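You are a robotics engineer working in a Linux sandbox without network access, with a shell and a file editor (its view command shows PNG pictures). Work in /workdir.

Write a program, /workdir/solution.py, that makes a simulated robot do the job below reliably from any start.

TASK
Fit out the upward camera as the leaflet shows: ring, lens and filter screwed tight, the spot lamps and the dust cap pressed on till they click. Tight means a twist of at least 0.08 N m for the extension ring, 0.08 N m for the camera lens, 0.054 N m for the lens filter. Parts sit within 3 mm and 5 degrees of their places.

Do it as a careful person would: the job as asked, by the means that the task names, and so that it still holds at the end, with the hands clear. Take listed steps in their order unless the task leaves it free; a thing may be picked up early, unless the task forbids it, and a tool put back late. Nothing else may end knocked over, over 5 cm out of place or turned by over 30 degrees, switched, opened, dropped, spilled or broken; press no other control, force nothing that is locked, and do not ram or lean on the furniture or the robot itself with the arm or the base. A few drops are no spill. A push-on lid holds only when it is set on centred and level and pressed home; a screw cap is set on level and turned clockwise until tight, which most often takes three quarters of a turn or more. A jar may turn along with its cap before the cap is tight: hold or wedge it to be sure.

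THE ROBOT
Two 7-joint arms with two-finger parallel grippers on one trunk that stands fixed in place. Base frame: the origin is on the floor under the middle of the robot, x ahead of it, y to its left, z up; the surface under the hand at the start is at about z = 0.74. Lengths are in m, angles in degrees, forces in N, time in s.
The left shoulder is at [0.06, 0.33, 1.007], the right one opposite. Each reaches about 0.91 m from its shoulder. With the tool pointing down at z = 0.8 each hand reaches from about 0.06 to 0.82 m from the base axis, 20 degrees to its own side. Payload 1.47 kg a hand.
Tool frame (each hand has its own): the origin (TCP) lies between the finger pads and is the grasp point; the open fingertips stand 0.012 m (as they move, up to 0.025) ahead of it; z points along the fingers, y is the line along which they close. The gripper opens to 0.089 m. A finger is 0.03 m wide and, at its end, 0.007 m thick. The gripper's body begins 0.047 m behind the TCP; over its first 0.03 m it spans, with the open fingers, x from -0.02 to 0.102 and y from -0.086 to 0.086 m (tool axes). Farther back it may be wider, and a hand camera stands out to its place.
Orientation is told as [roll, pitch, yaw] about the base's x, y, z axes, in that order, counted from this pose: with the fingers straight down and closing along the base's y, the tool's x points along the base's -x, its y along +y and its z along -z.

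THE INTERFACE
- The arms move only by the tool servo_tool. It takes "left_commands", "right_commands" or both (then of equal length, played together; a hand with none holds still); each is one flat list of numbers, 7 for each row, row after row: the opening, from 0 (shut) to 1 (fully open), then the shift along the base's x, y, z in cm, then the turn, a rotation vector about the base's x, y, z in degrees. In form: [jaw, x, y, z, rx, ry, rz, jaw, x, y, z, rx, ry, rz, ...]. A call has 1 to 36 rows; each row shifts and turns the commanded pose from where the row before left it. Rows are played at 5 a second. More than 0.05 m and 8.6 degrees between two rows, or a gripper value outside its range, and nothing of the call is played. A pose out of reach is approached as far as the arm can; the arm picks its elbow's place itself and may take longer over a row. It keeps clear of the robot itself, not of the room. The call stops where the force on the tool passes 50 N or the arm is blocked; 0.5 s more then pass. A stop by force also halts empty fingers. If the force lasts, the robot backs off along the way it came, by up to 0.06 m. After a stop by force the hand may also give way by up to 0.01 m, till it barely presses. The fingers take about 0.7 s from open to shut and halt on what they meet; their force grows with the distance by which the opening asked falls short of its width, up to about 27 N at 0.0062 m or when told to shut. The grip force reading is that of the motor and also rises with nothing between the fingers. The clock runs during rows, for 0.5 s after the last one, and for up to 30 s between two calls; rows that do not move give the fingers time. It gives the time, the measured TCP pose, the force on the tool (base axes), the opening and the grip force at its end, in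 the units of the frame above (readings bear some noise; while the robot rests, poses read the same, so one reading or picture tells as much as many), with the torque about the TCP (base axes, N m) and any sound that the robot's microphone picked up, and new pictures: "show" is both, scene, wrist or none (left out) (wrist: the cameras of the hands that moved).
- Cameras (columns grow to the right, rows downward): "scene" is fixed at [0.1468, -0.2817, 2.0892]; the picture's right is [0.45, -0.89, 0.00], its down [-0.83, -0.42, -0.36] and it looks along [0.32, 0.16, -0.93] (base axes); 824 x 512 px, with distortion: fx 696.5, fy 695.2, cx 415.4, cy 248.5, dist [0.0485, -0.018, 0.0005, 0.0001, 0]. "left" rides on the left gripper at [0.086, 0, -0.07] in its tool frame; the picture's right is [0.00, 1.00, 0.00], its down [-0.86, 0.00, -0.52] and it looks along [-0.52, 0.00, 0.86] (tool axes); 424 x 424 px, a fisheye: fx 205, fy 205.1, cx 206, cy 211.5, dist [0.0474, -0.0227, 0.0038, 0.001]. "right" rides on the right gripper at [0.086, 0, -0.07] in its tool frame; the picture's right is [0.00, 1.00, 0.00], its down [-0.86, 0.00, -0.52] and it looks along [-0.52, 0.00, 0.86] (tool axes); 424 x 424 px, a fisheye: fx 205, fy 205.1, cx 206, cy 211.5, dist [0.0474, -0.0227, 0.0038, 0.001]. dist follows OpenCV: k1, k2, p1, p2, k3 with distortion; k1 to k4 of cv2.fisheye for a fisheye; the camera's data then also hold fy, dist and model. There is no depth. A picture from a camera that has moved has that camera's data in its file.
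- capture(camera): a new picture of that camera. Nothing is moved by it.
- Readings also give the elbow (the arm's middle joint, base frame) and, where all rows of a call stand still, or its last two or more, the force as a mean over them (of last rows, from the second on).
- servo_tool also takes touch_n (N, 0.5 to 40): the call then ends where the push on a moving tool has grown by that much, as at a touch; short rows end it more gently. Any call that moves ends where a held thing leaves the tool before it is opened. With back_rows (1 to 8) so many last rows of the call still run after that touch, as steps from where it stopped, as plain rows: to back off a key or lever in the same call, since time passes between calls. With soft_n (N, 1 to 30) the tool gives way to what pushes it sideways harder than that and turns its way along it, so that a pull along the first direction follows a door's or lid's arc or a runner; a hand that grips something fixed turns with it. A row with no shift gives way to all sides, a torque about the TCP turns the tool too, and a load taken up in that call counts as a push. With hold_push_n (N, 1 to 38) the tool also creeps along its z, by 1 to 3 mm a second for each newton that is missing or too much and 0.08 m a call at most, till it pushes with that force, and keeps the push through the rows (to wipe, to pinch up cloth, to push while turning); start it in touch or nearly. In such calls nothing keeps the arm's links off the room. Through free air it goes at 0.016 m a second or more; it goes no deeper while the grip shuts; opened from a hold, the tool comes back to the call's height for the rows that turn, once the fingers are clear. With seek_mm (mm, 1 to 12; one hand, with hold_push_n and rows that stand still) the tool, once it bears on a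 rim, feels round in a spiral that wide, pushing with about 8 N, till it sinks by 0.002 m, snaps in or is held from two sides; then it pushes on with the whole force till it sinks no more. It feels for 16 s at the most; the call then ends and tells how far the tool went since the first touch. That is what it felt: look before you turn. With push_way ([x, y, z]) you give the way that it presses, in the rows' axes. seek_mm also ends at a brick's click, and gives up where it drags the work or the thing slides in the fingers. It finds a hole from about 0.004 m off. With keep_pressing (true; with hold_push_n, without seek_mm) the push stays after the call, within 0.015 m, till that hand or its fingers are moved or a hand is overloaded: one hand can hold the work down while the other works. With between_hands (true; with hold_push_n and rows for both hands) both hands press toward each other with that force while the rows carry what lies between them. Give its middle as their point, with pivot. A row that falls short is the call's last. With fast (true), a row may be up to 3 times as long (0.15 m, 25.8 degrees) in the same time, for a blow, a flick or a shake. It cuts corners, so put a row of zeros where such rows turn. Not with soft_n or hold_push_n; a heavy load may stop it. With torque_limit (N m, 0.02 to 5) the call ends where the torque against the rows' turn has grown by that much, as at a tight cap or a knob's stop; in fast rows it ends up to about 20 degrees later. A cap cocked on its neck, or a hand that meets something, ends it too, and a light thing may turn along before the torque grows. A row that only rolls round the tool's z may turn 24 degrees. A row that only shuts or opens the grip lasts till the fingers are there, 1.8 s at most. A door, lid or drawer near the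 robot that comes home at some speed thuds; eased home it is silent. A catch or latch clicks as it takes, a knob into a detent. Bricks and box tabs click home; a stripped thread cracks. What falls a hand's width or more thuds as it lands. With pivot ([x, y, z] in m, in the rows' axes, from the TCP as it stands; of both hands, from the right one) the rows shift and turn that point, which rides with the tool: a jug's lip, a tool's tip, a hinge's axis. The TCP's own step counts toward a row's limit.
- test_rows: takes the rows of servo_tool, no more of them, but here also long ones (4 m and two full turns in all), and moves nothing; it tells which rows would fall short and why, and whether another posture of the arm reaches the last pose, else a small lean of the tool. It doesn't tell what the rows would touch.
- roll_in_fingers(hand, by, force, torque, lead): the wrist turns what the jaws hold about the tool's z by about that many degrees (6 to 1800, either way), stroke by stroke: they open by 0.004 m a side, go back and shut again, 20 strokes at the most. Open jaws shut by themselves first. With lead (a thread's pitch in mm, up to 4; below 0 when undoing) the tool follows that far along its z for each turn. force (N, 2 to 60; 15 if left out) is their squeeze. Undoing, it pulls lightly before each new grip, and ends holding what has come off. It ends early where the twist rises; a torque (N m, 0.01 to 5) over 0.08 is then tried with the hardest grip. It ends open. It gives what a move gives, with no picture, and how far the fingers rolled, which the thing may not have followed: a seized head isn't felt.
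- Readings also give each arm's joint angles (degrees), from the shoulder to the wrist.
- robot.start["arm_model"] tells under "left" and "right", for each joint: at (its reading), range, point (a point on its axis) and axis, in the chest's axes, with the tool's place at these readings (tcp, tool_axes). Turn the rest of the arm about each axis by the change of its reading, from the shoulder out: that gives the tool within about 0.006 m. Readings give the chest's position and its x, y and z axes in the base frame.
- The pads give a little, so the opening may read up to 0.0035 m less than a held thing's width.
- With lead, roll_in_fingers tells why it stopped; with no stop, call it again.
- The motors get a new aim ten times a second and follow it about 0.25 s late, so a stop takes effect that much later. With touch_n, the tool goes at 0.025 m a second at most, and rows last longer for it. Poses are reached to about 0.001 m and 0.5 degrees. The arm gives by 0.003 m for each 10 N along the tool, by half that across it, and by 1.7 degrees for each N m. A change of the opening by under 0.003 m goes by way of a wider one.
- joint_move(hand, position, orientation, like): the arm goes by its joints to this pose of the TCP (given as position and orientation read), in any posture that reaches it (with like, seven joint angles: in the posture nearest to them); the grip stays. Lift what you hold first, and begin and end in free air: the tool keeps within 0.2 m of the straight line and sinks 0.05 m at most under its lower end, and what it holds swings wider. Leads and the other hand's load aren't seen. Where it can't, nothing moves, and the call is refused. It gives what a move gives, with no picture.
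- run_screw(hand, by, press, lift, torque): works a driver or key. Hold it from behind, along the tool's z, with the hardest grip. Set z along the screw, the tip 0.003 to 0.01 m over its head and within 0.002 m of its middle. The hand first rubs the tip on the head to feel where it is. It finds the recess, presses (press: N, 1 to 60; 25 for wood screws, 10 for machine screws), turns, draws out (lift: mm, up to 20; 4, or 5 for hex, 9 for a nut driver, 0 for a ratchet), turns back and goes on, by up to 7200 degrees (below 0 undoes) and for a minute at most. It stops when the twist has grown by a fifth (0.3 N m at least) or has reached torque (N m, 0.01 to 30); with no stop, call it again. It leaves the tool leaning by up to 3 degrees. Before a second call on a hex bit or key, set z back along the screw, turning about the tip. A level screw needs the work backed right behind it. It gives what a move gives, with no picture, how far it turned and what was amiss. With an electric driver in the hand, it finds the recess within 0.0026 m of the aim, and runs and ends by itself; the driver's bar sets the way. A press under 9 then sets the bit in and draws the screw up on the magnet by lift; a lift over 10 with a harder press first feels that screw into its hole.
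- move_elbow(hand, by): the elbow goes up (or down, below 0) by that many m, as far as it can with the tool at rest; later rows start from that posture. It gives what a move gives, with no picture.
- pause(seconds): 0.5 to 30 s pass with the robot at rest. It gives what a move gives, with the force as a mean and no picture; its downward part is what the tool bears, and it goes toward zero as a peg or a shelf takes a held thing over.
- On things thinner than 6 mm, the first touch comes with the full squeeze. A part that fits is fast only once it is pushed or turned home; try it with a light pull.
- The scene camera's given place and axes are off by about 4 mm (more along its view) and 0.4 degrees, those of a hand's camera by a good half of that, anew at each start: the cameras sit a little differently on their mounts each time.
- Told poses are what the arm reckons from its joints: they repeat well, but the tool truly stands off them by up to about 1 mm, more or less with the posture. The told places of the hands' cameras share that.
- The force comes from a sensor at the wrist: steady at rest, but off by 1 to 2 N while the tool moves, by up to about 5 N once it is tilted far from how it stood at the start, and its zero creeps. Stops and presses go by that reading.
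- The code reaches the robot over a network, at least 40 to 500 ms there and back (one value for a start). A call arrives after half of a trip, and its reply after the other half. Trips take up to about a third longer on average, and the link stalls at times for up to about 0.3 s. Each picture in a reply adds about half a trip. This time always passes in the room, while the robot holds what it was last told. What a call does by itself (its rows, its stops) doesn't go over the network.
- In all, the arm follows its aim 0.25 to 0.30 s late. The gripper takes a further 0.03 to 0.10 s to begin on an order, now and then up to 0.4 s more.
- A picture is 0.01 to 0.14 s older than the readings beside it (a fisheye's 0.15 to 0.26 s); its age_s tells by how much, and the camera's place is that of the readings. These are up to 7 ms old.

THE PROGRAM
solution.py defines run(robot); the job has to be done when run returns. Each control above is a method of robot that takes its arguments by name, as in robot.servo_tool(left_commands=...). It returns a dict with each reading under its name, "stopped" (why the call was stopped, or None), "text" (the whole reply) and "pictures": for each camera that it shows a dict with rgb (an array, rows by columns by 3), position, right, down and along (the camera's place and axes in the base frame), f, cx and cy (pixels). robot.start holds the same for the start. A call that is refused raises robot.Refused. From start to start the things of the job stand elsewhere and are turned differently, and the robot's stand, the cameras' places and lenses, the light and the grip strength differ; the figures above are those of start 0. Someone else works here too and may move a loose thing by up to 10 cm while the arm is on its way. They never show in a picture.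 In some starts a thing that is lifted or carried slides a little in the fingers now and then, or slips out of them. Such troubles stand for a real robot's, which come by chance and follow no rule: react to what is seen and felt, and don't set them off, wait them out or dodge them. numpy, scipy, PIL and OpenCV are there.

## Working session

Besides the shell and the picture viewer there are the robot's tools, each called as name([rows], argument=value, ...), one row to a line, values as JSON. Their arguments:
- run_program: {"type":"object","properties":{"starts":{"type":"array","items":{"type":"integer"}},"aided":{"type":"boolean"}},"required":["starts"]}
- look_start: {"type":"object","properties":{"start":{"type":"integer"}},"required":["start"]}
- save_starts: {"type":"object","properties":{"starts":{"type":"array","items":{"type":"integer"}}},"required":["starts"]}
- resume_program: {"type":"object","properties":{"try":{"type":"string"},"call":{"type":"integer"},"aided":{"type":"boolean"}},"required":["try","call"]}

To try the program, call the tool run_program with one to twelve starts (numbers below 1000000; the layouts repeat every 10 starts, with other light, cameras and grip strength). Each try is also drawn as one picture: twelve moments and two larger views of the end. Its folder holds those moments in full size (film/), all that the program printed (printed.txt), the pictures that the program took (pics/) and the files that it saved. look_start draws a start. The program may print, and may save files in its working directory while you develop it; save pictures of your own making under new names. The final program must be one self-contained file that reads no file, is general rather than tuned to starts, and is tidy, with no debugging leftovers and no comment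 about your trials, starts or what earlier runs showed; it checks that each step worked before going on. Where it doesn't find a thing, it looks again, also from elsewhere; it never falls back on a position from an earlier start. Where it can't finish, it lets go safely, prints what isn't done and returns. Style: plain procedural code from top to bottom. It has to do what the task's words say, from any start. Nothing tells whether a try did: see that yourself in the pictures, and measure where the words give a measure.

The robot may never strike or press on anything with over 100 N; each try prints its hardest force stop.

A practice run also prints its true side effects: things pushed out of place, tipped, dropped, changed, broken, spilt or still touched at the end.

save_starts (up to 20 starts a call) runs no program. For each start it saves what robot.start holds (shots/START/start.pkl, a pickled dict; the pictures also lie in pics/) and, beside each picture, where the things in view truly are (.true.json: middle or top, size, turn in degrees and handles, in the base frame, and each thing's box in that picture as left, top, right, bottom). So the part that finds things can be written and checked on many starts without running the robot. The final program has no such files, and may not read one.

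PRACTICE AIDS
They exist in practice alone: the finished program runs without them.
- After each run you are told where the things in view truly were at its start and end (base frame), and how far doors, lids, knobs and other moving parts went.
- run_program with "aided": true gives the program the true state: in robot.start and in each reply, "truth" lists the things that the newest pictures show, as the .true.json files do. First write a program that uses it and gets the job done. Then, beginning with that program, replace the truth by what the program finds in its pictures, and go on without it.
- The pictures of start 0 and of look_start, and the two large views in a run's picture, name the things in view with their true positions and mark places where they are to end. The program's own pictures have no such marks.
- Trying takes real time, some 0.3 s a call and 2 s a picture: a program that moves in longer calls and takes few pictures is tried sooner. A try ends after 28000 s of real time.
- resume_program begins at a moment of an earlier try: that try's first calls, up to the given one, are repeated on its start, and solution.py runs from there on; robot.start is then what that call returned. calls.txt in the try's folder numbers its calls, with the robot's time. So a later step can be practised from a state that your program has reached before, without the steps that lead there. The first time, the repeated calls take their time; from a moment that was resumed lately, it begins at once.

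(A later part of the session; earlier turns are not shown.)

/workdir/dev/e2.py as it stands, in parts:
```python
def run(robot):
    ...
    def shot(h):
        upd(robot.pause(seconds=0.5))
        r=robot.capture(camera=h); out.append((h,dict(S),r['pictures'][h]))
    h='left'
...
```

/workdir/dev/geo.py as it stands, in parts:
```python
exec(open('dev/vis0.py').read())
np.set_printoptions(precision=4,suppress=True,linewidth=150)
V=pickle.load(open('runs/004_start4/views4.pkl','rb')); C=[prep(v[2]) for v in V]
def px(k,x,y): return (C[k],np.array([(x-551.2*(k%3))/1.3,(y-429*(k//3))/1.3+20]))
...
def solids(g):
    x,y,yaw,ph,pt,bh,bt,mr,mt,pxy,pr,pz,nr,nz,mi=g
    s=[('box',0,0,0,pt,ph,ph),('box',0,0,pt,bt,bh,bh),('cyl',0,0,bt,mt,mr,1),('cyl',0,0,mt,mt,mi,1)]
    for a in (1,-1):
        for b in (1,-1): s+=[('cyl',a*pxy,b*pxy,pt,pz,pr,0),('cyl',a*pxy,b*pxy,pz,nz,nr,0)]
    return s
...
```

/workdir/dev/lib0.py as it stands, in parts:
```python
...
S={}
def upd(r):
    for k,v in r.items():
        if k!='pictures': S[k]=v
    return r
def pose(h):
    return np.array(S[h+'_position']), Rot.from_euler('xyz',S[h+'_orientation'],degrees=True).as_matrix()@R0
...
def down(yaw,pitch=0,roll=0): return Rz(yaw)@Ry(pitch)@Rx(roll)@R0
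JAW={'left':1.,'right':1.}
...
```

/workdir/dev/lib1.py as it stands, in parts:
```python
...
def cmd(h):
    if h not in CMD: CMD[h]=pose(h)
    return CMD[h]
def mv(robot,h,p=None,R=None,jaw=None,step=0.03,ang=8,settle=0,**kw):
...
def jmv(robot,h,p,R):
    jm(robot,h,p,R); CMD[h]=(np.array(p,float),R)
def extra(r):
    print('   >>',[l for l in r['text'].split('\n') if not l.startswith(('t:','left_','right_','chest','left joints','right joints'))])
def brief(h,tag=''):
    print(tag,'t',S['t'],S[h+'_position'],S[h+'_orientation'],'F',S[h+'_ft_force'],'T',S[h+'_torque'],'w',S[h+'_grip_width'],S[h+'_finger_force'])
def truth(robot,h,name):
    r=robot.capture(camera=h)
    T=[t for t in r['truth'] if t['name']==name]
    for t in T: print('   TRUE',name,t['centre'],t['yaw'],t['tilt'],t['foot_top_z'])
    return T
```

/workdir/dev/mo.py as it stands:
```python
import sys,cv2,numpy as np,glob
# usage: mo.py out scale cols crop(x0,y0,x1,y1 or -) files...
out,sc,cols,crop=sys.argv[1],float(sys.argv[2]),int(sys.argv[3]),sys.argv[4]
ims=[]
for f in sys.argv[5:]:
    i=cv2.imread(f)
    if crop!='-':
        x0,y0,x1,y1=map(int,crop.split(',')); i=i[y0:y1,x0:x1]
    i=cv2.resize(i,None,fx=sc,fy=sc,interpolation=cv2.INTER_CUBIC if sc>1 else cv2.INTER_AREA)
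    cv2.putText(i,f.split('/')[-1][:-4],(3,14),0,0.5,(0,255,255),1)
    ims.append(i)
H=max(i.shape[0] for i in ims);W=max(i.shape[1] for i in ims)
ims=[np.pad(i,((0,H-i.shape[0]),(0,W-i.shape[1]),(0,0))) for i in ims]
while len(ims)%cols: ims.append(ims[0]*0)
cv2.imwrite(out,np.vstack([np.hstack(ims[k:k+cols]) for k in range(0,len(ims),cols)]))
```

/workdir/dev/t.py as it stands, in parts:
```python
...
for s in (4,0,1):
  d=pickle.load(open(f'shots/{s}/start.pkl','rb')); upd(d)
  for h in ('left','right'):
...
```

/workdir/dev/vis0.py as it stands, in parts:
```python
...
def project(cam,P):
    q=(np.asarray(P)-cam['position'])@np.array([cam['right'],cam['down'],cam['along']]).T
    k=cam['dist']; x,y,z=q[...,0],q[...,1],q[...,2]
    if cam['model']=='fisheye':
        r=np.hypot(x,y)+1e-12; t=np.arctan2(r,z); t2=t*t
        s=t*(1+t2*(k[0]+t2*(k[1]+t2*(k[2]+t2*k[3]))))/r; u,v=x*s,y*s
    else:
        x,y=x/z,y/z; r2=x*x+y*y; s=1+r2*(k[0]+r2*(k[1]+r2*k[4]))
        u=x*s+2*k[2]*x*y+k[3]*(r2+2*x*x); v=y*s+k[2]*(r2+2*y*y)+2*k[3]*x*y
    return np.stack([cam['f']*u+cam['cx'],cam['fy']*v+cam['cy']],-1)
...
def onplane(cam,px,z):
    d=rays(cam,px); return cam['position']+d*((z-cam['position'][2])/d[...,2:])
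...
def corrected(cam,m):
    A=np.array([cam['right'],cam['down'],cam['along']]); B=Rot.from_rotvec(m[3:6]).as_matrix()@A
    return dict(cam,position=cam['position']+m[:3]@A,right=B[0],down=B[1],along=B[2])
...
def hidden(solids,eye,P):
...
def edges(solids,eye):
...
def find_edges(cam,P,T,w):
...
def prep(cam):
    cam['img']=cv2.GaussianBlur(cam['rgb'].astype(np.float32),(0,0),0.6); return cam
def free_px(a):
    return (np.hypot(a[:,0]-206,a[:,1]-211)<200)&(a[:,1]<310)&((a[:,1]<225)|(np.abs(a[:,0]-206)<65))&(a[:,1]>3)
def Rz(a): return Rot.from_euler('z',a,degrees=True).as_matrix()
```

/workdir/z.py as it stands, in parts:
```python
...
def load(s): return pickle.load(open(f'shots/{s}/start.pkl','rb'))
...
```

View /workdir/v/a.png

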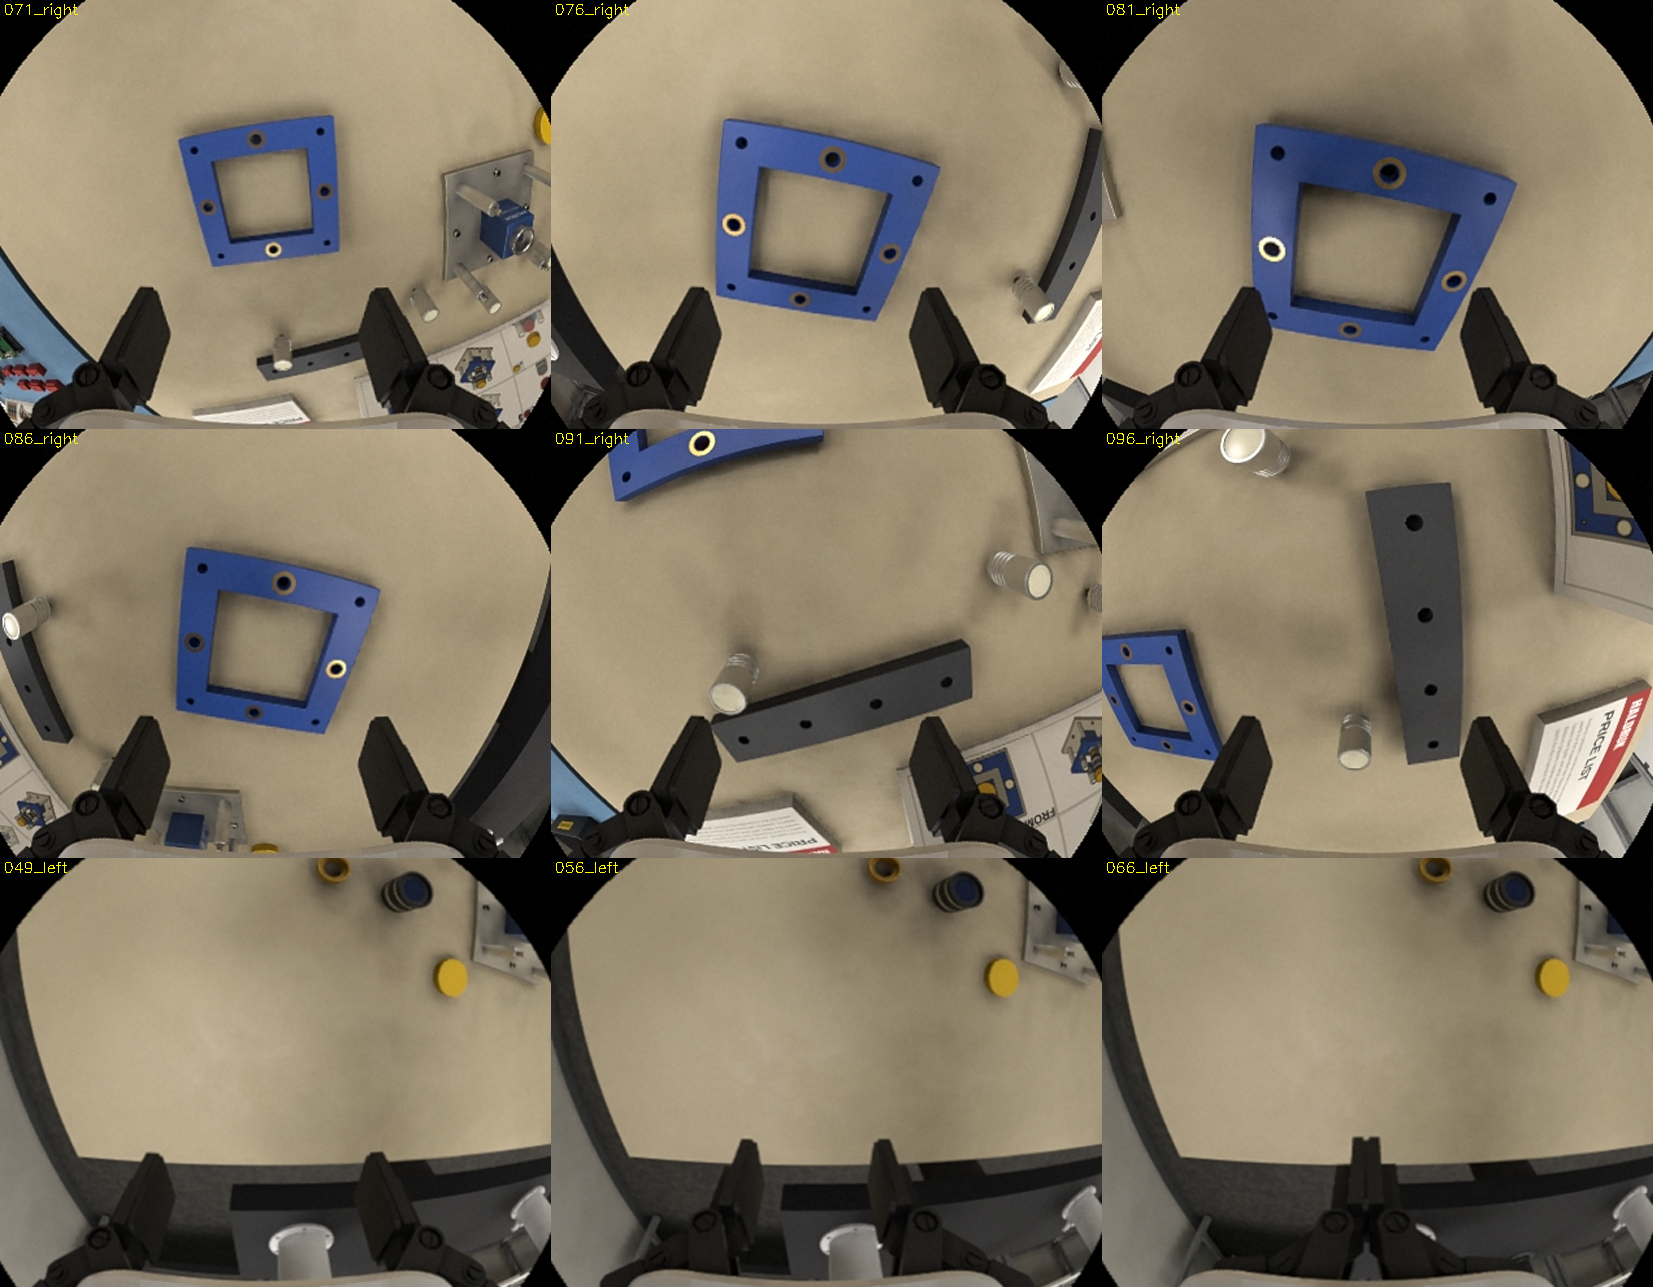

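```bash
cd /workdir; cat > dev/geo2.py <<'E'
exec(open('dev/vis0.py').read())
np.set_printoptions(precision=4,suppress=True,linewidth=150)
V=pickle.load(open('runs/004_start4/views4.pkl','rb')); C=[prep(v[2]) for v in V if v[0]=='right']
def fit(names,g0,solids,CC,m0,ms):
    def world(x,c):
        g=x[6:]; cam=corrected(c,x[:6]); R=Rz(np.degrees(g[2])); o=np.array([g[0],g[1],0.74]); eye=(cam['position']-o)@R
        s,ns=solids(g); P,T,Vv,I=edges(s,eye); return cam,P@R.T+o,T@R.T,(Vv,s[:ns],eye,P)
    x=np.r_[m0,g0]
    for w in (7,5,4,3,3,2,2,2):
        M=[]
        for c in CC:
            cam,P,T,(Vv,s,eye,Pl)=world(x,c); q,n,ok,m=find_edges(cam,P,T,w); ok&=Vv&~hidden(s,eye,Pl)&free_px(q); M.append((q,n,ok,np.minimum(m/20,1)))
        def res(x):
            r=[(x[:3]-m0[:3])/0.002/ms,(x[3:6]-m0[3:])/0.004/ms]
            for c,(q,n,ok,m) in zip(CC,M):
                cam,P,T,_=world(x,c); r.append((((project(cam,P)-q)*n).sum(1)*m)[ok])
            return np.hstack(r)
        o=least_squares(res,x,loss='cauchy',f_scale=w/5,x_scale=0.001); x=o.x
    print(np.median(np.abs(o.fun)),x[:6]); print(dict(zip(names,np.round(x[6:]*1000,2).tolist()))); return x
def fr(g):
    x,y,yaw,oh,ih,hxy,hr,sx,sr,si=g; t=0.012
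    s=[('box',0,0,0,t,oh,oh),('box',0,0,t,t,ih,ih)]
    for a,b in((1,0),(0,1),(-1,0),(0,-1)):
        s+=[('cyl',(a-b)*hxy,(a+b)*hxy,t,t,hr,0),('cyl',a*sx,b*sx,t,t,sr,0),('cyl',a*sx,b*sx,t,t,si,0)]
    return s,1
x=fit('x,y,yaw,oh,ih,hxy,hr,sx,sr,si'.split(','),[0.539,-0.153,np.radians(-102),0.064,0.039,0.052,0.0035,0.051,0.007,0.004],fr,C[:4],np.zeros(6),1)
def ho(g):
    x,y,yaw,a,b,t,p,r=g
    return [('box',0,0,0,t,a,b)]+[('cyl',k*p,0,t,t,r,0) for k in(-1.5,-.5,.5,1.5)],1
fit('x,y,yaw,a,b,t,p,r'.split(','),[0.78,-0.15,np.radians(-90),0.098,0.022,0.0155,0.052,0.004],ho,[C[0],C[4],C[5]],x[:6],0.1)
for s,p in [(0,(369,226)),(1,(409,300)),(2,(389,256)),(3,(416,204)),(4,(349,306)),(5,(392,222)),(6,(374,301)),(7,(360,236)),(8,(355,249)),(10,(365,232)),(11,(443,239))]:
    d=pickle.load(open(f'shots/{s}/start.pkl','rb')); b=onplane(d['pictures']['scene'],p,0.8)
    print(s,b,np.hypot(b[0]-0.06,0.33-abs(b[1])))
E
python3 dev/geo2.py
```

```text
0.18695271671892996 [ 0.002   0.0029  0.0017  0.0029 -0.0027 -0.0001]
{'x': 537.43, 'y': -152.14, 'yaw': -1779.78, 'oh': 63.67, 'ih': 40.11, 'hxy': 51.92, 'hr': 3.19, 'sx': 51.92, 'sr': 4.27, 'si': 4.26}
0.12071744062477777 [ 0.002   0.0019  0.0017  0.0028 -0.0027 -0.0001]
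{'x': 779.22, 'y': -148.93, 'yaw': -1574.02, 'a': 98.65, 'b': 22.21, 't': 13.82, 'p': 52.37, 'r': 4.33}
0 [0.5852 0.0449 0.8   ] 0.5976280218553982
1 [0.7105 0.004  0.8   ] 0.7276017888453956
2 [ 0.6482 -0.0053  0.8   ] 0.6718328394204135
3 [ 0.6026 -0.3603  0.8   ] 0.5434414582228229
4 [0.6433 0.0839 0.8   ] 0.6331195461346005
5 [0.5955 0.0332 0.8   ] 0.612191724919413
6 [0.5897 0.0443 0.8   ] 0.6018463842360591
7 [0.5869 0.0325 0.8   ] 0.6050632959252941
8 [0.5987 0.044  0.8   ] 0.6099167408869524
10 [0.5807 0.0319 0.8   ] 0.60001315349045
11 [0.7145 0.0046 0.8   ] 0.7309210785253295
```

```bash
cd /workdir; cat > dev/e6.py <<'E'
def basefit(C,x0):
    g=[0.0697,0.008,0.0217,0.0535,0.0172,0.0615,0.052,0.007,0.062,0.003,0.070]
    ph,pt,bh,bt,mr,mt,pxy,pr,pz,nr,nz=g
    s=[('box',0,0,0,pt,ph,ph),('box',0,0,pt,bt,bh,bh),('cyl',0,0,bt,mt,mr,1)]
    for a in (1,-1):
        for b in (1,-1): s+=[('cyl',a*pxy,b*pxy,pt,pz,pr,0),('cyl',a*pxy,b*pxy,pz,nz,nr,0)]
    x=np.r_[np.zeros(6),x0]
    for w in (7,5,4,3,2,2):
        M=[]
        for c in C:
            cam=corrected(c,x[:6]); R=Rz(np.degrees(x[8])); o=np.array([x[6],x[7],0.74]); eye=(cam['position']-o)@R
            P,T,Vv,I=edges(s,eye); q,n,ok,m=find_edges(cam,P@R.T+o,T@R.T,w); ok&=Vv&~hidden(s,eye,P)&free_px(q)&(I!=2); M.append((P[ok],q[ok],n[ok],np.minimum(m/20,1)[ok]))
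        def res(x):
            r=[x[:3]/0.002,x[3:6]/0.004]
            for c,(P,q,n,m) in zip(C,M): r.append(((project(corrected(c,x[:6]),P@Rz(np.degrees(x[8])).T+[x[6],x[7],0.74])-q)*n).sum(1)*m)
            return np.hstack(r)
        x=least_squares(res,x,loss='cauchy',f_scale=w/5,x_scale=0.001).x
    print('basefit',np.round(x,4)); return x
def run(robot):
    upd(robot.start); out=[]
    def shot(h):
        r=robot.capture(camera=h); out.append((h,dict(S),r['pictures'][h],r['truth'])); return prep(dict(r['pictures'][h]))
    h='right'
    mv(robot,h,jaw=0.27)
    jmv(robot,h,[0.45,-0.05,0.92],down(-90))
    jmv(robot,'left',[0.45,0.12,0.92],down(90,85)); mv(robot,'left',settle=2); shot('left')
    jmv(robot,h,[0.45,-0.05,0.92],down(180)); mv(robot,h,settle=2); shot('left')
    mv(robot,h,jaw=0.6)
    jmv(robot,h,[0.45,-0.05,0.92],down(90)); mv(robot,h,settle=2); shot('left')
    jmv(robot,'left',[0.35,0.5,1.0],down(180))
    mv(robot,h,jaw=1); C=[]
    for yaw in (90,180,270,0):
        jmv(robot,h,[0.64,0.09,0.90],down(yaw)); mv(robot,h,settle=1); C.append(shot(h))
    x=basefit(C,[0.64,0.09,0]); B=np.r_[x[6:8],0]; by=np.degrees(x[8])
    F=np.array([0.5378,-0.1523,0.74]); fy=-12
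    # bar at local -y, running along x; hand leans toward -x
    tilt=30; Rl=down(180,tilt); c=np.array([-0.012,-0.052,0.001+0.015*(np.sin(np.radians(tilt))+np.cos(np.radians(tilt)))]); pl=c-Rl[:,2]*0.010
    mv(robot,h,jaw=0.42)
    p=F+Rz(fy)@pl; jmv(robot,h,p+[0,0,0.08],Rz(fy)@Rl); mv(robot,h,p+[0,0,0.02]); r=mv(robot,h,p-[0,0,0.006],step=0.002,touch_n=3); brief(h,'table'); print('planned',p)
    mv(robot,h,cmd(h)[0]+[0,0,0.001]); pl[2]=cmd(h)[0][2]-0.74
    mv(robot,h,jaw=0,settle=2); brief(h,'grip'); shot(h)
    mv(robot,h,cmd(h)[0]+[0,0,0.16],settle=3); brief(h,'lift'); truth(robot,h,'lamp frame')
    p=B+[0,0,0.802]+Rz(by)@pl
    mv(robot,h,p+[0,0,0.098],Rz(by)@Rl,settle=2); shot(h)
    r=mv(robot,h,p+[0,0,0.013],touch_n=4,settle=2); brief(h,'above'); extra(r); shot(h); truth(robot,h,'lamp frame')
    r=mv(robot,h,p-[0,0,0.003],step=0.001,touch_n=6); brief(h,'touch'); extra(r); print('planned',p); truth(robot,h,'lamp frame')
    if S[h+'_position'][2]>p[2]+0.003:
        r=mv(robot,h,settle=3,hold_push_n=8,seek_mm=3,push_way=[0,0,-1]); brief(h,'seek'); extra(r); truth(robot,h,'lamp frame')
    r=mv(robot,h,jaw=0.34,settle=1); brief(h,'open'); extra(r)
    r=mv(robot,h,cmd(h)[0]-Rl[:,2]*0.09,touch_n=4,settle=2); brief(h,'out'); extra(r); shot(h); truth(robot,h,'lamp frame')
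    pickle.dump(out,open('views4b.pkl','wb'))
E
cat dev/vis0.py dev/lib0.py dev/kin0.py dev/lib1.py dev/e6.py > solution.py
```

```text
(no output)
```

resume_program(try="006_start4", call=55, aided=true)

```text
start 4: the program ran to its end; ended at 376 s after 44 calls; force stops 0; side effects: none; picture: runs/008_start4/film.png
truly, at the start (base frame, m): lamp frame middle [0.539, -0.153, 0.746], turned -102.0 degrees; extension ring middle [0.637, 0.336, 0.749], turned 177.0 degrees; camera lens middle [0.619, 0.267, 0.764], turned -138.0 degrees; lens filter middle [0.757, 0.268, 0.747], turned 36.0 degrees; spot lamp middle [0.753, 0.084, 0.763], turned 41.0 degrees; spot lamp middle [0.715, 0.187, 0.763], turned 76.0 degrees; spot lamp middle [0.725, -0.199, 0.763], turned -95.0 degrees; spot lamp middle [0.713, -0.019, 0.763], turned 35.0 degrees; dust cap middle [0.543, 0.19, 0.746], turned -126.0 degrees
truly, at the end (base frame, m): lamp frame middle [0.645, 0.089, 0.817], turned -91.0 degrees; extension ring middle [0.64, 0.09, 0.807], turned -90.0 degrees; camera lens middle [0.64, 0.09, 0.836], turned -36.0 degrees; lens filter middle [0.64, 0.09, 0.865], turned 153.0 degrees; spot lamp middle [0.753, 0.084, 0.763], turned 41.0 degrees; spot lamp middle [0.715, 0.187, 0.763], turned 76.0 degrees; spot lamp middle [0.725, -0.199, 0.763], turned -95.0 degrees; spot lamp middle [0.713, -0.019, 0.763], turned 35.0 degrees; dust cap middle [0.543, 0.19, 0.746], turned -126.0 degrees; lamp holder middle [0.78, -0.15, 0.748], turned -90.0 degrees; leaflet middle [0.973, 0.086, 0.873], turned -91.0 degrees
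08] w 0.0535 0.0
jm [ 35.7   4.8  -0.  119.3   0.   55.9  35.7]
 t 309.3 [0.4501, -0.0499, 0.9201] [0.2, 0.1, -179.9] F [0.4, -0.2, 0.4] T [0.03, 0.06, 0.0] w 0.0235 0.2
jm [ 3.570e+01  4.800e+00 -1.000e-01  1.192e+02  0.000e+00  5.590e+01
  1.257e+02]
 t 314.8 [0.45, -0.0502, 0.9202] [0.2, 0.2, 89.8] F [0.4, -0.2, 0.4] T [0.02, 0.05, -0.01] w 0.0535 0.0
jm [-30.4 -27.4   0.  137.4   0.   70.  -30.4]
 t 319.6 [0.3498, 0.5003, 1.0002] [0.0, 0.1, -179.9] F [0.3, 0.9, -0.3] T [-0.12, 0.03, 0.0] w 0.0883 0.0
no ik [0.64, 0.09, 0.9] [ 0.  0. 90.]
no ik [0.64, 0.09, 0.9] [  0.   0. 180.]
no ik [0.64, 0.09, 0.9] [  0.   0. -90.]
no ik [0.64, 0.09, 0.9] [0. 0. 0.]
basefit [ 0.000e+00  2.000e-04 -1.600e-03 -2.000e-04  4.000e-04  2.000e-04
  6.422e-01  8.530e-02  5.000e-04]
jm [ 15.5   1.6  -0.3 143.9 -61.4  15.1  84.5]
 t 329.8 [0.5103, -0.1997, 0.8501] [0.1, 30.0, 168.3] F [0.7, 0.4, 0.1] T [-0.05, 0.09, 0.0] w 0.0377 0.0
table t 334.2 [0.5103, -0.1994, 0.7686] [0.0, 30.0, 168.1] F [0.3, 0.3, 0.9] T [-0.04, 0.06, 0.01] w 0.0377 0.1
planned [ 0.51036008 -0.19962918  0.77015064]
grip t 337.0 [0.51, -0.1995, 0.7694] [0.1, 30.0, 168.2] F [0.2, 0.1, 0.3] T [0.02, 0.14, 0.02] w 0.024 27.6
lift t 339.8 [0.51, -0.1997, 0.9294] [0.2, 29.9, 168.2] F [0.4, 0.4, -1.4] T [-0.11, 0.11, -0.01] w 0.024 27.7
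   TRUE lamp frame [0.539, -0.153, 0.906] -102.0 0 [0.9, 0.912]
above t 347.6 [0.6257, 0.0334, 0.8448] [-0.1, 30.1, 179.8] F [0.5, 0.3, -1.4] T [-0.1, 0.1, 0.0] w 0.024 28.0
   >> []
   TRUE lamp frame [0.645, 0.085, 0.822] -90.0 0 [0.816, 0.828]
touch t 351.0 [0.6261, 0.0333, 0.84] [-0.1, 30.0, 179.8] F [0.8, 0.6, 0.3] T [-0.1, 0.13, -0.02] w 0.024 27.5
   >> ["stopped in row 11 (right hand): the force on the tool changed by as much as was asked; the commanded pose now lies on the row's line, as far along as the tool got"]
planned [0.62522576 0.03329393 0.8316    ]
   TRUE lamp frame [0.645, 0.085, 0.817] -90.0 0 [0.811, 0.823]
seek t 368.5 [0.6262, 0.0379, 0.8391] [0.0, 30.1, 179.3] F [-0.4, 0.6, 5.9] T [-0.12, -0.35, 0.0] w 0.024 27.9
   >> ['the right tool went since the first touch: [-0.0003, 0.0044, -0.0011]']
   TRUE lamp frame [0.646, 0.089, 0.817] -91.0 0 [0.811, 0.823]
open t 370.9 [0.6258, 0.0377, 0.839] [0.0, 30.1, 179.1] F [0.5, 0.4, 0.0] T [-0.04, 0.07, -0.01] w 0.0305 0.0
   >> []
out t 375.6 [0.5808, 0.0366, 0.9145] [0.0, 30.2, 179.9] F [0.3, 0.5, -0.3] T [-0.06, 0.02, -0.02] w 0.0305 0.1
   >> []
   TRUE lamp frame [0.645, 0.089, 0.817] -91.0 0 [0.811, 0.823]
```

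```bash
cd /workdir; D=$(ls -d runs/* | tail -1); head -12 $D/printed.txt | cut -c1-200; python3 dev/mo.py v/a.png 1.3 3 - $(ls $D/pics/*left.png | tail -3) $(ls $D/pics/*right.png | tail -8 | sed -n '1p;4p;8p')
```

```text
jm [ 35.6   4.8   0.  119.3  -0.   55.9 -54.3]
 t 301.0 [0.45, -0.05, 0.9201] [0.1, 0.2, -89.9] F [0.1, -0.3, 0.5] T [0.05, 0.01, -0.01] w 0.0235 0.0
jm [  -4.6   15.3   -0.2  136.9   83.4   87.9 -152.4]
 t 304.7 [0.4504, 0.1196, 0.92] [0.2, 85.1, 90.0] F [-0.6, 0.4, 0.8] T [0.11, -0.01, 0.08] w 0.0535 0.0
jm [ 35.7   4.8  -0.  119.3   0.   55.9  35.7]
 t 309.3 [0.4501, -0.0499, 0.9201] [0.2, 0.1, -179.9] F [0.4, -0.2, 0.4] T [0.03, 0.06, 0.0] w 0.0235 0.2
jm [ 3.570e+01  4.800e+00 -1.000e-01  1.192e+02  0.000e+00  5.590e+01
  1.257e+02]
 t 314.8 [0.45, -0.0502, 0.9202] [0.2, 0.2, 89.8] F [0.4, -0.2, 0.4] T [0.02, 0.05, -0.01] w 0.0535 0.0
jm [-30.4 -27.4   0.  137.4   0.   70.  -30.4]
 t 319.6 [0.3498, 0.5003, 1.0002] [0.0, 0.1, -179.9] F [0.3, 0.9, -0.3] T [-0.12, 0.03, 0.0] w 0.0883 0.0
no ik [0.64, 0.09, 0.9] [ 0.  0. 90.]
```

View /workdir/v/a.png

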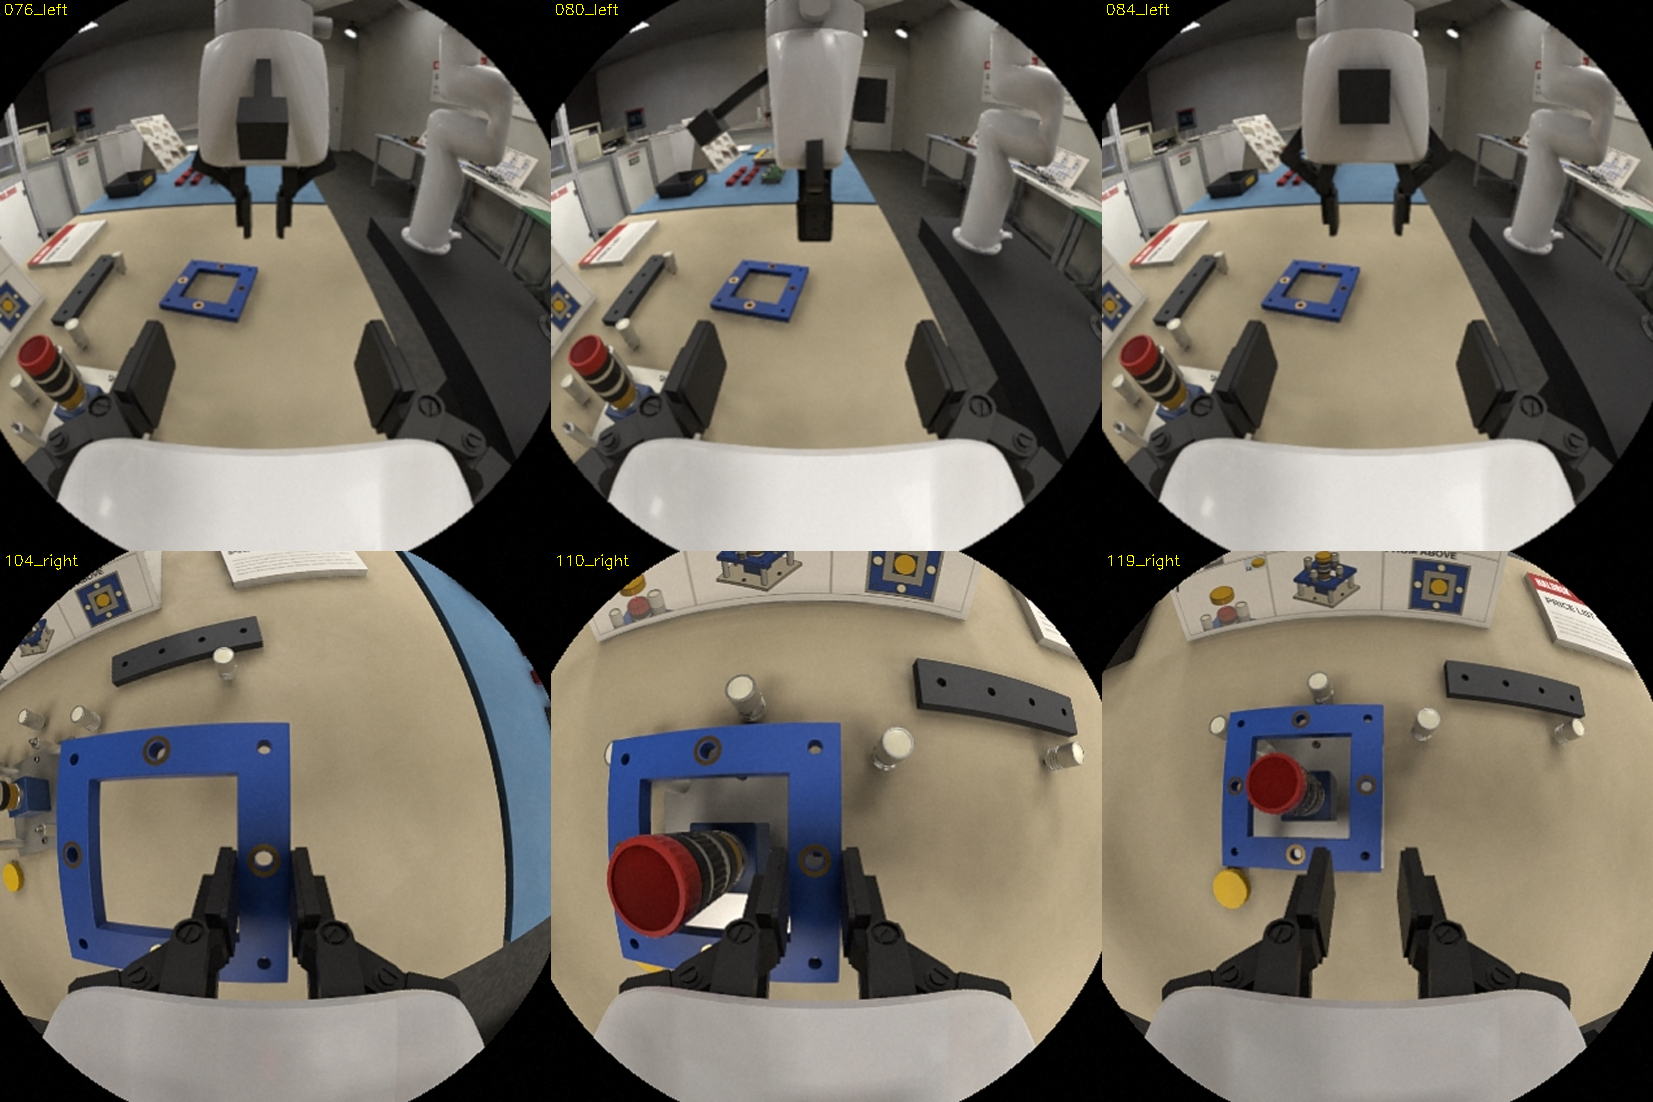

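```bash
cd /workdir; cat > dev/grip.py <<'E'
exec(open('dev/vis0.py').read())
V=pickle.load(open('runs/008_start4/views4b.pkl','rb'))
m=np.array([0.0016,-0.0007,-0.0034,-0.0019,-0.0044,-0.0035]); ims=[]
for v in V[:3]:
    c=corrected(v[2],m); p=np.array(v[1]['right_position'])
    s=3; u,w=np.meshgrid(np.arange(-115*s,75*s)/s/1000,np.arange(200*s,-35*s,-1)/s/1000)
    P=p+np.stack([-u,0*u,w],-1); a=project(c,P).astype(np.float32)
    i=cv2.remap(c['rgb'][:,:,::-1],a[...,0],a[...,1],cv2.INTER_CUBIC); i=(255*(i/255)**0.6).astype(np.uint8)
    j=i.copy()
    for k in range(-110,75,10): cv2.line(j,((k+115)*s,0),((k+115)*s,999),(0,0,255) if k%50==0 else (0,255,0),1)
    for k in range(-30,200,10): cv2.line(j,(0,(200-k)*s),(999,(200-k)*s),(0,0,255) if k%50==0 else (0,255,0),1)
    ims.append(cv2.addWeighted(i,.7,j,.3,0))
cv2.imwrite('v/a.png',np.hstack(ims))
E
python3 dev/grip.py; tail -8 runs/008_start4/calls.txt | tr '\n' ';'
cat > dev/e7.py <<'E'
def run(robot):
    upd(robot.start); out=[]
    def shot(h):
        r=robot.capture(camera=h); out.append((h,dict(S),r['pictures'][h],r['truth'])); return r['truth']
    def near(h,name):
        T=[t for t in shot(h) if t['name']==name]; t=min(T,key=lambda t:np.linalg.norm(pose(h)[0]-t['centre'])); print('   TRUE',t['centre'],t['yaw'],t['tilt'],t['foot_top_z']); return t
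    h='right'; JAW[h]=0.34
    Rl=down(179.2,30)
    mv(robot,h,[0.6258,0.0373,0.8400],Rl,step=0.015); mv(robot,h,jaw=0); mv(robot,h,cmd(h)[0]+[0,0,0.004],down(180,30),settle=2)
    t=near(h,'lamp frame')
    mv(robot,h,cmd(h)[0]+[0.641-t['centre'][0],0.09-t['centre'][1],0],settle=2); near(h,'lamp frame')
    r=mv(robot,h,cmd(h)[0]-[0,0,0.016],step=0.001,touch_n=6); brief(h,'touch'); extra(r); near(h,'lamp frame')
    if S[h+'_position'][2]>0.834:
        r=mv(robot,h,settle=3,hold_push_n=8,seek_mm=3,push_way=[0,0,-1]); brief(h,'seek'); extra(r); near(h,'lamp frame')
    r=mv(robot,h,jaw=0.34,settle=1); brief(h,'open'); extra(r)
    r=mv(robot,h,cmd(h)[0]-Rl[:,2]*0.09,settle=2); brief(h,'out'); extra(r); near(h,'lamp frame')
    jmv(robot,h,[0.35,-0.5,1.0],down(180))
    h='left'
    for xy,so,mode in [((0.715,0.187),(0.640,0.142),0),((0.753,0.084),(0.6935,0.090),1)]:
        mv(robot,h,jaw=0.45); R=down(180)
        jmv(robot,h,[*xy,0.88],R); mv(robot,h,[*xy,0.785],settle=2); shot(h); mv(robot,h,jaw=0); shot(h)
        mv(robot,h,[*xy,0.88]); mv(robot,h,[*so,0.88],settle=2); near(h,'spot lamp')
        mv(robot,h,[*so,0.863],settle=2); shot(h)
        r=mv(robot,h,[*so,0.84],step=0.001,touch_n=3); brief(h,'touch'); extra(r); near(h,'spot lamp')
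        if mode==0:
            for k in range(10):
                r=mv(robot,h,cmd(h)[0]-[0,0,0.001],settle=2); brief(h,'press'); extra(r)
            near(h,'spot lamp')
            for k in range(7):
                r=mv(robot,h,cmd(h)[0]+[0,0,0.0015],settle=2); brief(h,'pull'); extra(r)
                if S[h+'_ft_force'][2]<-3: break
        else:
            r=mv(robot,h,settle=3,hold_push_n=20,seek_mm=3,push_way=[0,0,-1]); brief(h,'seek'); extra(r)
        near(h,'spot lamp')
        mv(robot,h,jaw=0.4); mv(robot,h,[*so,0.92],settle=2); near(h,'spot lamp')
    mv(robot,h,jaw=0.7); xy=(0.543,0.19)
    jmv(robot,h,[*xy,0.92],R); mv(robot,h,[*xy,0.766],settle=2); shot(h); mv(robot,h,jaw=0); brief(h,'cap'); shot(h)
    mv(robot,h,[*xy,0.92]); mv(robot,h,[0.64,0.09,0.92]); mv(robot,h,[0.64,0.09,0.902],settle=2); near(h,'dust cap')
    r=mv(robot,h,[0.64,0.09,0.88],step=0.001,touch_n=3); brief(h,'touch'); extra(r); near(h,'dust cap')
    for k in range(9):
        r=mv(robot,h,cmd(h)[0]-[0,0,0.001],settle=2); brief(h,'press'); extra(r)
    near(h,'dust cap')
    for k in range(7):
        r=mv(robot,h,cmd(h)[0]+[0,0,0.0015],settle=2); brief(h,'pull'); extra(r)
        if S[h+'_ft_force'][2]<-3: break
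    mv(robot,h,jaw=0.7); mv(robot,h,[0.64,0.09,0.94],settle=2); near(h,'dust cap')
    pickle.dump(out,open('views4c.pkl','wb'))
E
cat dev/vis0.py dev/lib0.py dev/kin0.py dev/lib1.py dev/e7.py > solution.py
```

```text
92 351.0 s servo_tool;93 351.2 s capture;94 368.5 s servo_tool;95 368.7 s capture;96 370.9 s servo_tool;97 375.6 s servo_tool;98 375.8 s capture;99 376.0 s capture;
```

View /workdir/v/a.png

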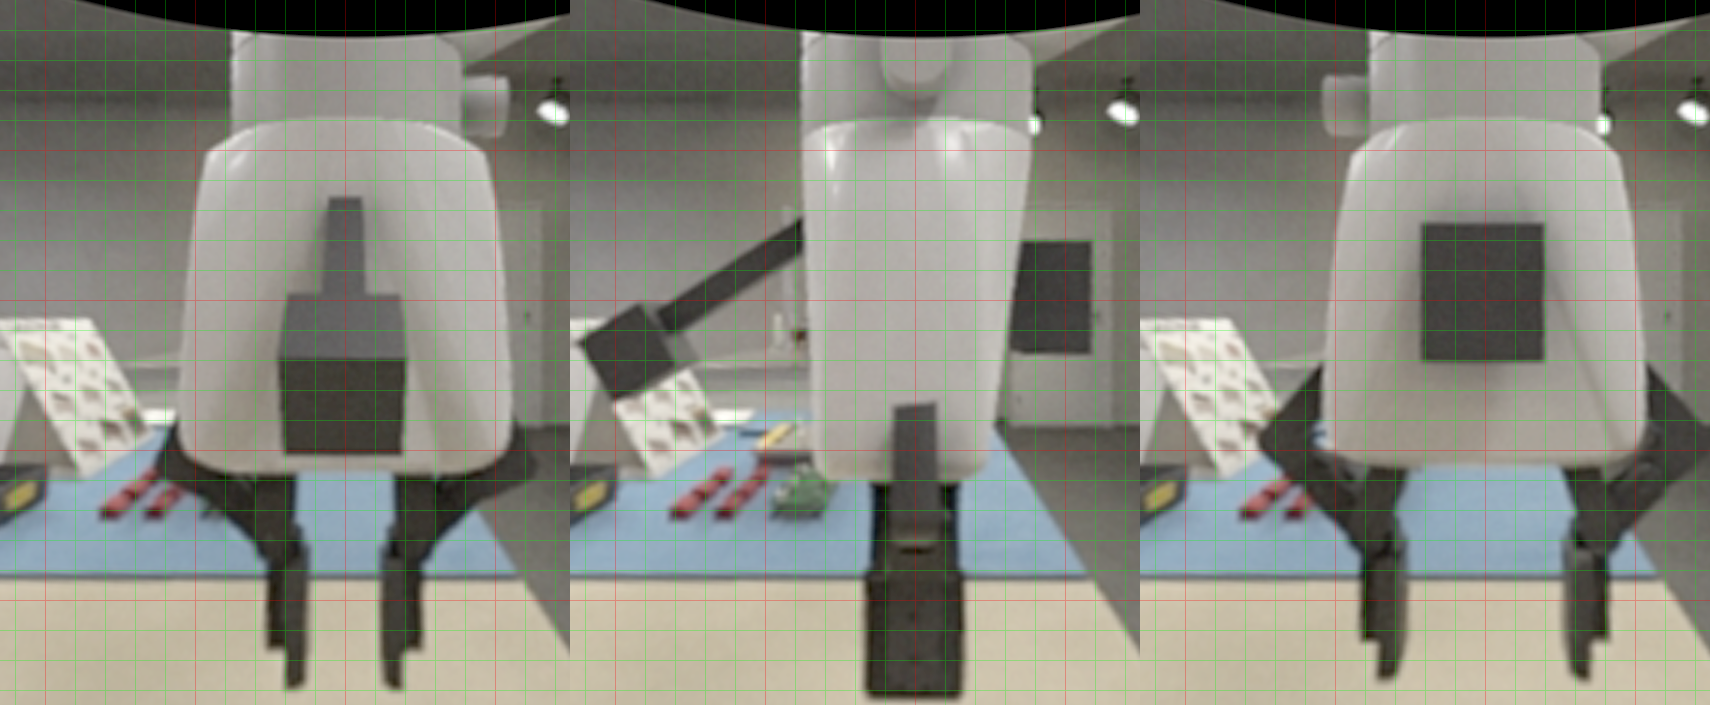

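resume_program(try="008_start4", call=99, aided=true)

```text
start 4: the program ran to its end; ended at 516 s after 96 calls; force stops 2, the hardest at 72 N; side effects: none; picture: runs/009_start4/film.png
truly, at the start (base frame, m): lamp frame middle [0.539, -0.153, 0.746], turned -102.0 degrees; extension ring middle [0.637, 0.336, 0.749], turned 177.0 degrees; camera lens middle [0.619, 0.267, 0.764], turned -138.0 degrees; lens filter middle [0.757, 0.268, 0.747], turned 36.0 degrees; spot lamp middle [0.753, 0.084, 0.763], turned 41.0 degrees; spot lamp middle [0.715, 0.187, 0.763], turned 76.0 degrees; spot lamp middle [0.725, -0.199, 0.763], turned -95.0 degrees; spot lamp middle [0.713, -0.019, 0.763], turned 35.0 degrees; dust cap middle [0.543, 0.19, 0.746], turned -126.0 degrees
truly, at the end (base frame, m): lamp frame middle [0.64, 0.09, 0.808], turned -90.0 degrees; extension ring middle [0.64, 0.09, 0.807], turned -90.0 degrees; camera lens middle [0.64, 0.09, 0.836], turned -36.0 degrees; spot lamp middle [0.753, 0.084, 0.763], turned 41.0 degrees; spot lamp middle [0.495, 0.151, 0.751], turned 80.0 degrees; spot lamp middle [0.725, -0.199, 0.763], turned -95.0 degrees; spot lamp middle [0.713, -0.019, 0.763], turned 35.0 degrees; dust cap middle [0.64, 0.09, 0.874], turned -125.0 degrees; lamp holder middle [0.78, -0.15, 0.748], turned -90.0 degrees; leaflet middle [0.973, 0.086, 0.873], turned -91.0 degrees
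 0.0899, 0.8933] [0.0, 0.1, 179.9] F [-0.4, 1.1, 4.0] T [-0.09, 0.05, -0.01] w 0.0437 28.2
   >> ['stops so far: 2, the hardest at 72 N']
press t 495.9 [0.6407, 0.0899, 0.8932] [0.0, 0.1, 179.9] F [-1.1, 1.4, 5.4] T [-0.09, 0.08, 0.0] w 0.0437 28.0
   >> ['stops so far: 2, the hardest at 72 N']
press t 497.2 [0.6407, 0.0898, 0.8932] [-0.1, 0.2, 179.9] F [-1.0, 2.4, 6.7] T [-0.1, 0.07, -0.01] w 0.0437 27.8
   >> ['stops so far: 2, the hardest at 72 N']
press t 498.5 [0.6408, 0.0899, 0.8931] [0.0, 0.2, 179.9] F [-2.5, 2.2, 8.2] T [-0.08, 0.1, -0.01] w 0.0437 28.0
   >> ['stops so far: 2, the hardest at 72 N']
press t 499.8 [0.6408, 0.0898, 0.8931] [0.0, 0.2, 179.9] F [-2.5, 2.8, 9.4] T [-0.04, 0.1, -0.01] w 0.0437 28.0
   >> ['stops so far: 2, the hardest at 72 N']
press t 501.1 [0.6408, 0.0899, 0.893] [0.0, 0.2, 179.9] F [-4.2, 2.8, 10.8] T [-0.07, 0.11, -0.01] w 0.0437 27.7
   >> ['stops so far: 2, the hardest at 72 N']
press t 502.4 [0.6407, 0.0899, 0.8929] [0.1, 0.4, 179.9] F [-2.2, 2.4, 11.0] T [-0.06, 0.07, -0.01] w 0.0437 27.7
   >> ['stops so far: 2, the hardest at 72 N']
press t 503.7 [0.6402, 0.0903, 0.8921] [0.0, 0.2, 179.8] F [-5.0, 2.9, 12.0] T [0.0, 0.17, -0.03] w 0.0437 28.4
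   >> ['heard: snap', 'stops so far: 2, the hardest at 72 N']
   TRUE [0.64, 0.09, 0.873] -126.0 0 [0.866, 0.879]
pull t 505.3 [0.6403, 0.0903, 0.8921] [0.0, 0.2, 179.8] F [-3.4, 2.4, 9.6] T [-0.05, 0.13, -0.06] w 0.0437 28.0
   >> ['stops so far: 2, the hardest at 72 N']
pull t 506.6 [0.6403, 0.0903, 0.8921] [0.2, 0.2, 179.8] F [-2.9, 2.4, 8.2] T [-0.18, 0.12, -0.06] w 0.0437 27.2
   >> ['stops so far: 2, the hardest at 72 N']
pull t 507.9 [0.6403, 0.0903, 0.892] [0.3, 0.2, 179.8] F [-1.5, 2.1, 5.2] T [-0.29, 0.05, -0.06] w 0.0437 27.7
   >> ['stops so far: 2, the hardest at 72 N']
pull t 509.2 [0.6403, 0.0903, 0.892] [0.3, 0.2, 179.8] F [-0.9, 1.9, 3.7] T [-0.31, 0.02, -0.05] w 0.0437 27.7
   >> ['stops so far: 2, the hardest at 72 N']
pull t 510.4 [0.6402, 0.0903, 0.8919] [0.3, 0.1, 179.8] F [-0.1, 1.3, 0.4] T [-0.31, -0.02, -0.06] w 0.0437 27.9
   >> ['stops so far: 2, the hardest at 72 N']
pull t 511.8 [0.6402, 0.0902, 0.8919] [0.0, 0.1, -179.8] F [0.5, 1.1, -2.4] T [-0.37, 0.03, -0.05] w 0.0437 28.0
   >> ['stops so far: 2, the hardest at 72 N']
pull t 513.0 [0.6404, 0.0902, 0.8954] [-0.4, 0.1, -179.7] F [0.5, 1.3, 0.0] T [-0.19, 0.07, -0.01] w 0.0437 27.1
   >> ['heard: pop', 'stops so far: 2, the hardest at 72 N']
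   TRUE [0.64, 0.09, 0.874] -125.0 0 [0.867, 0.88]
```

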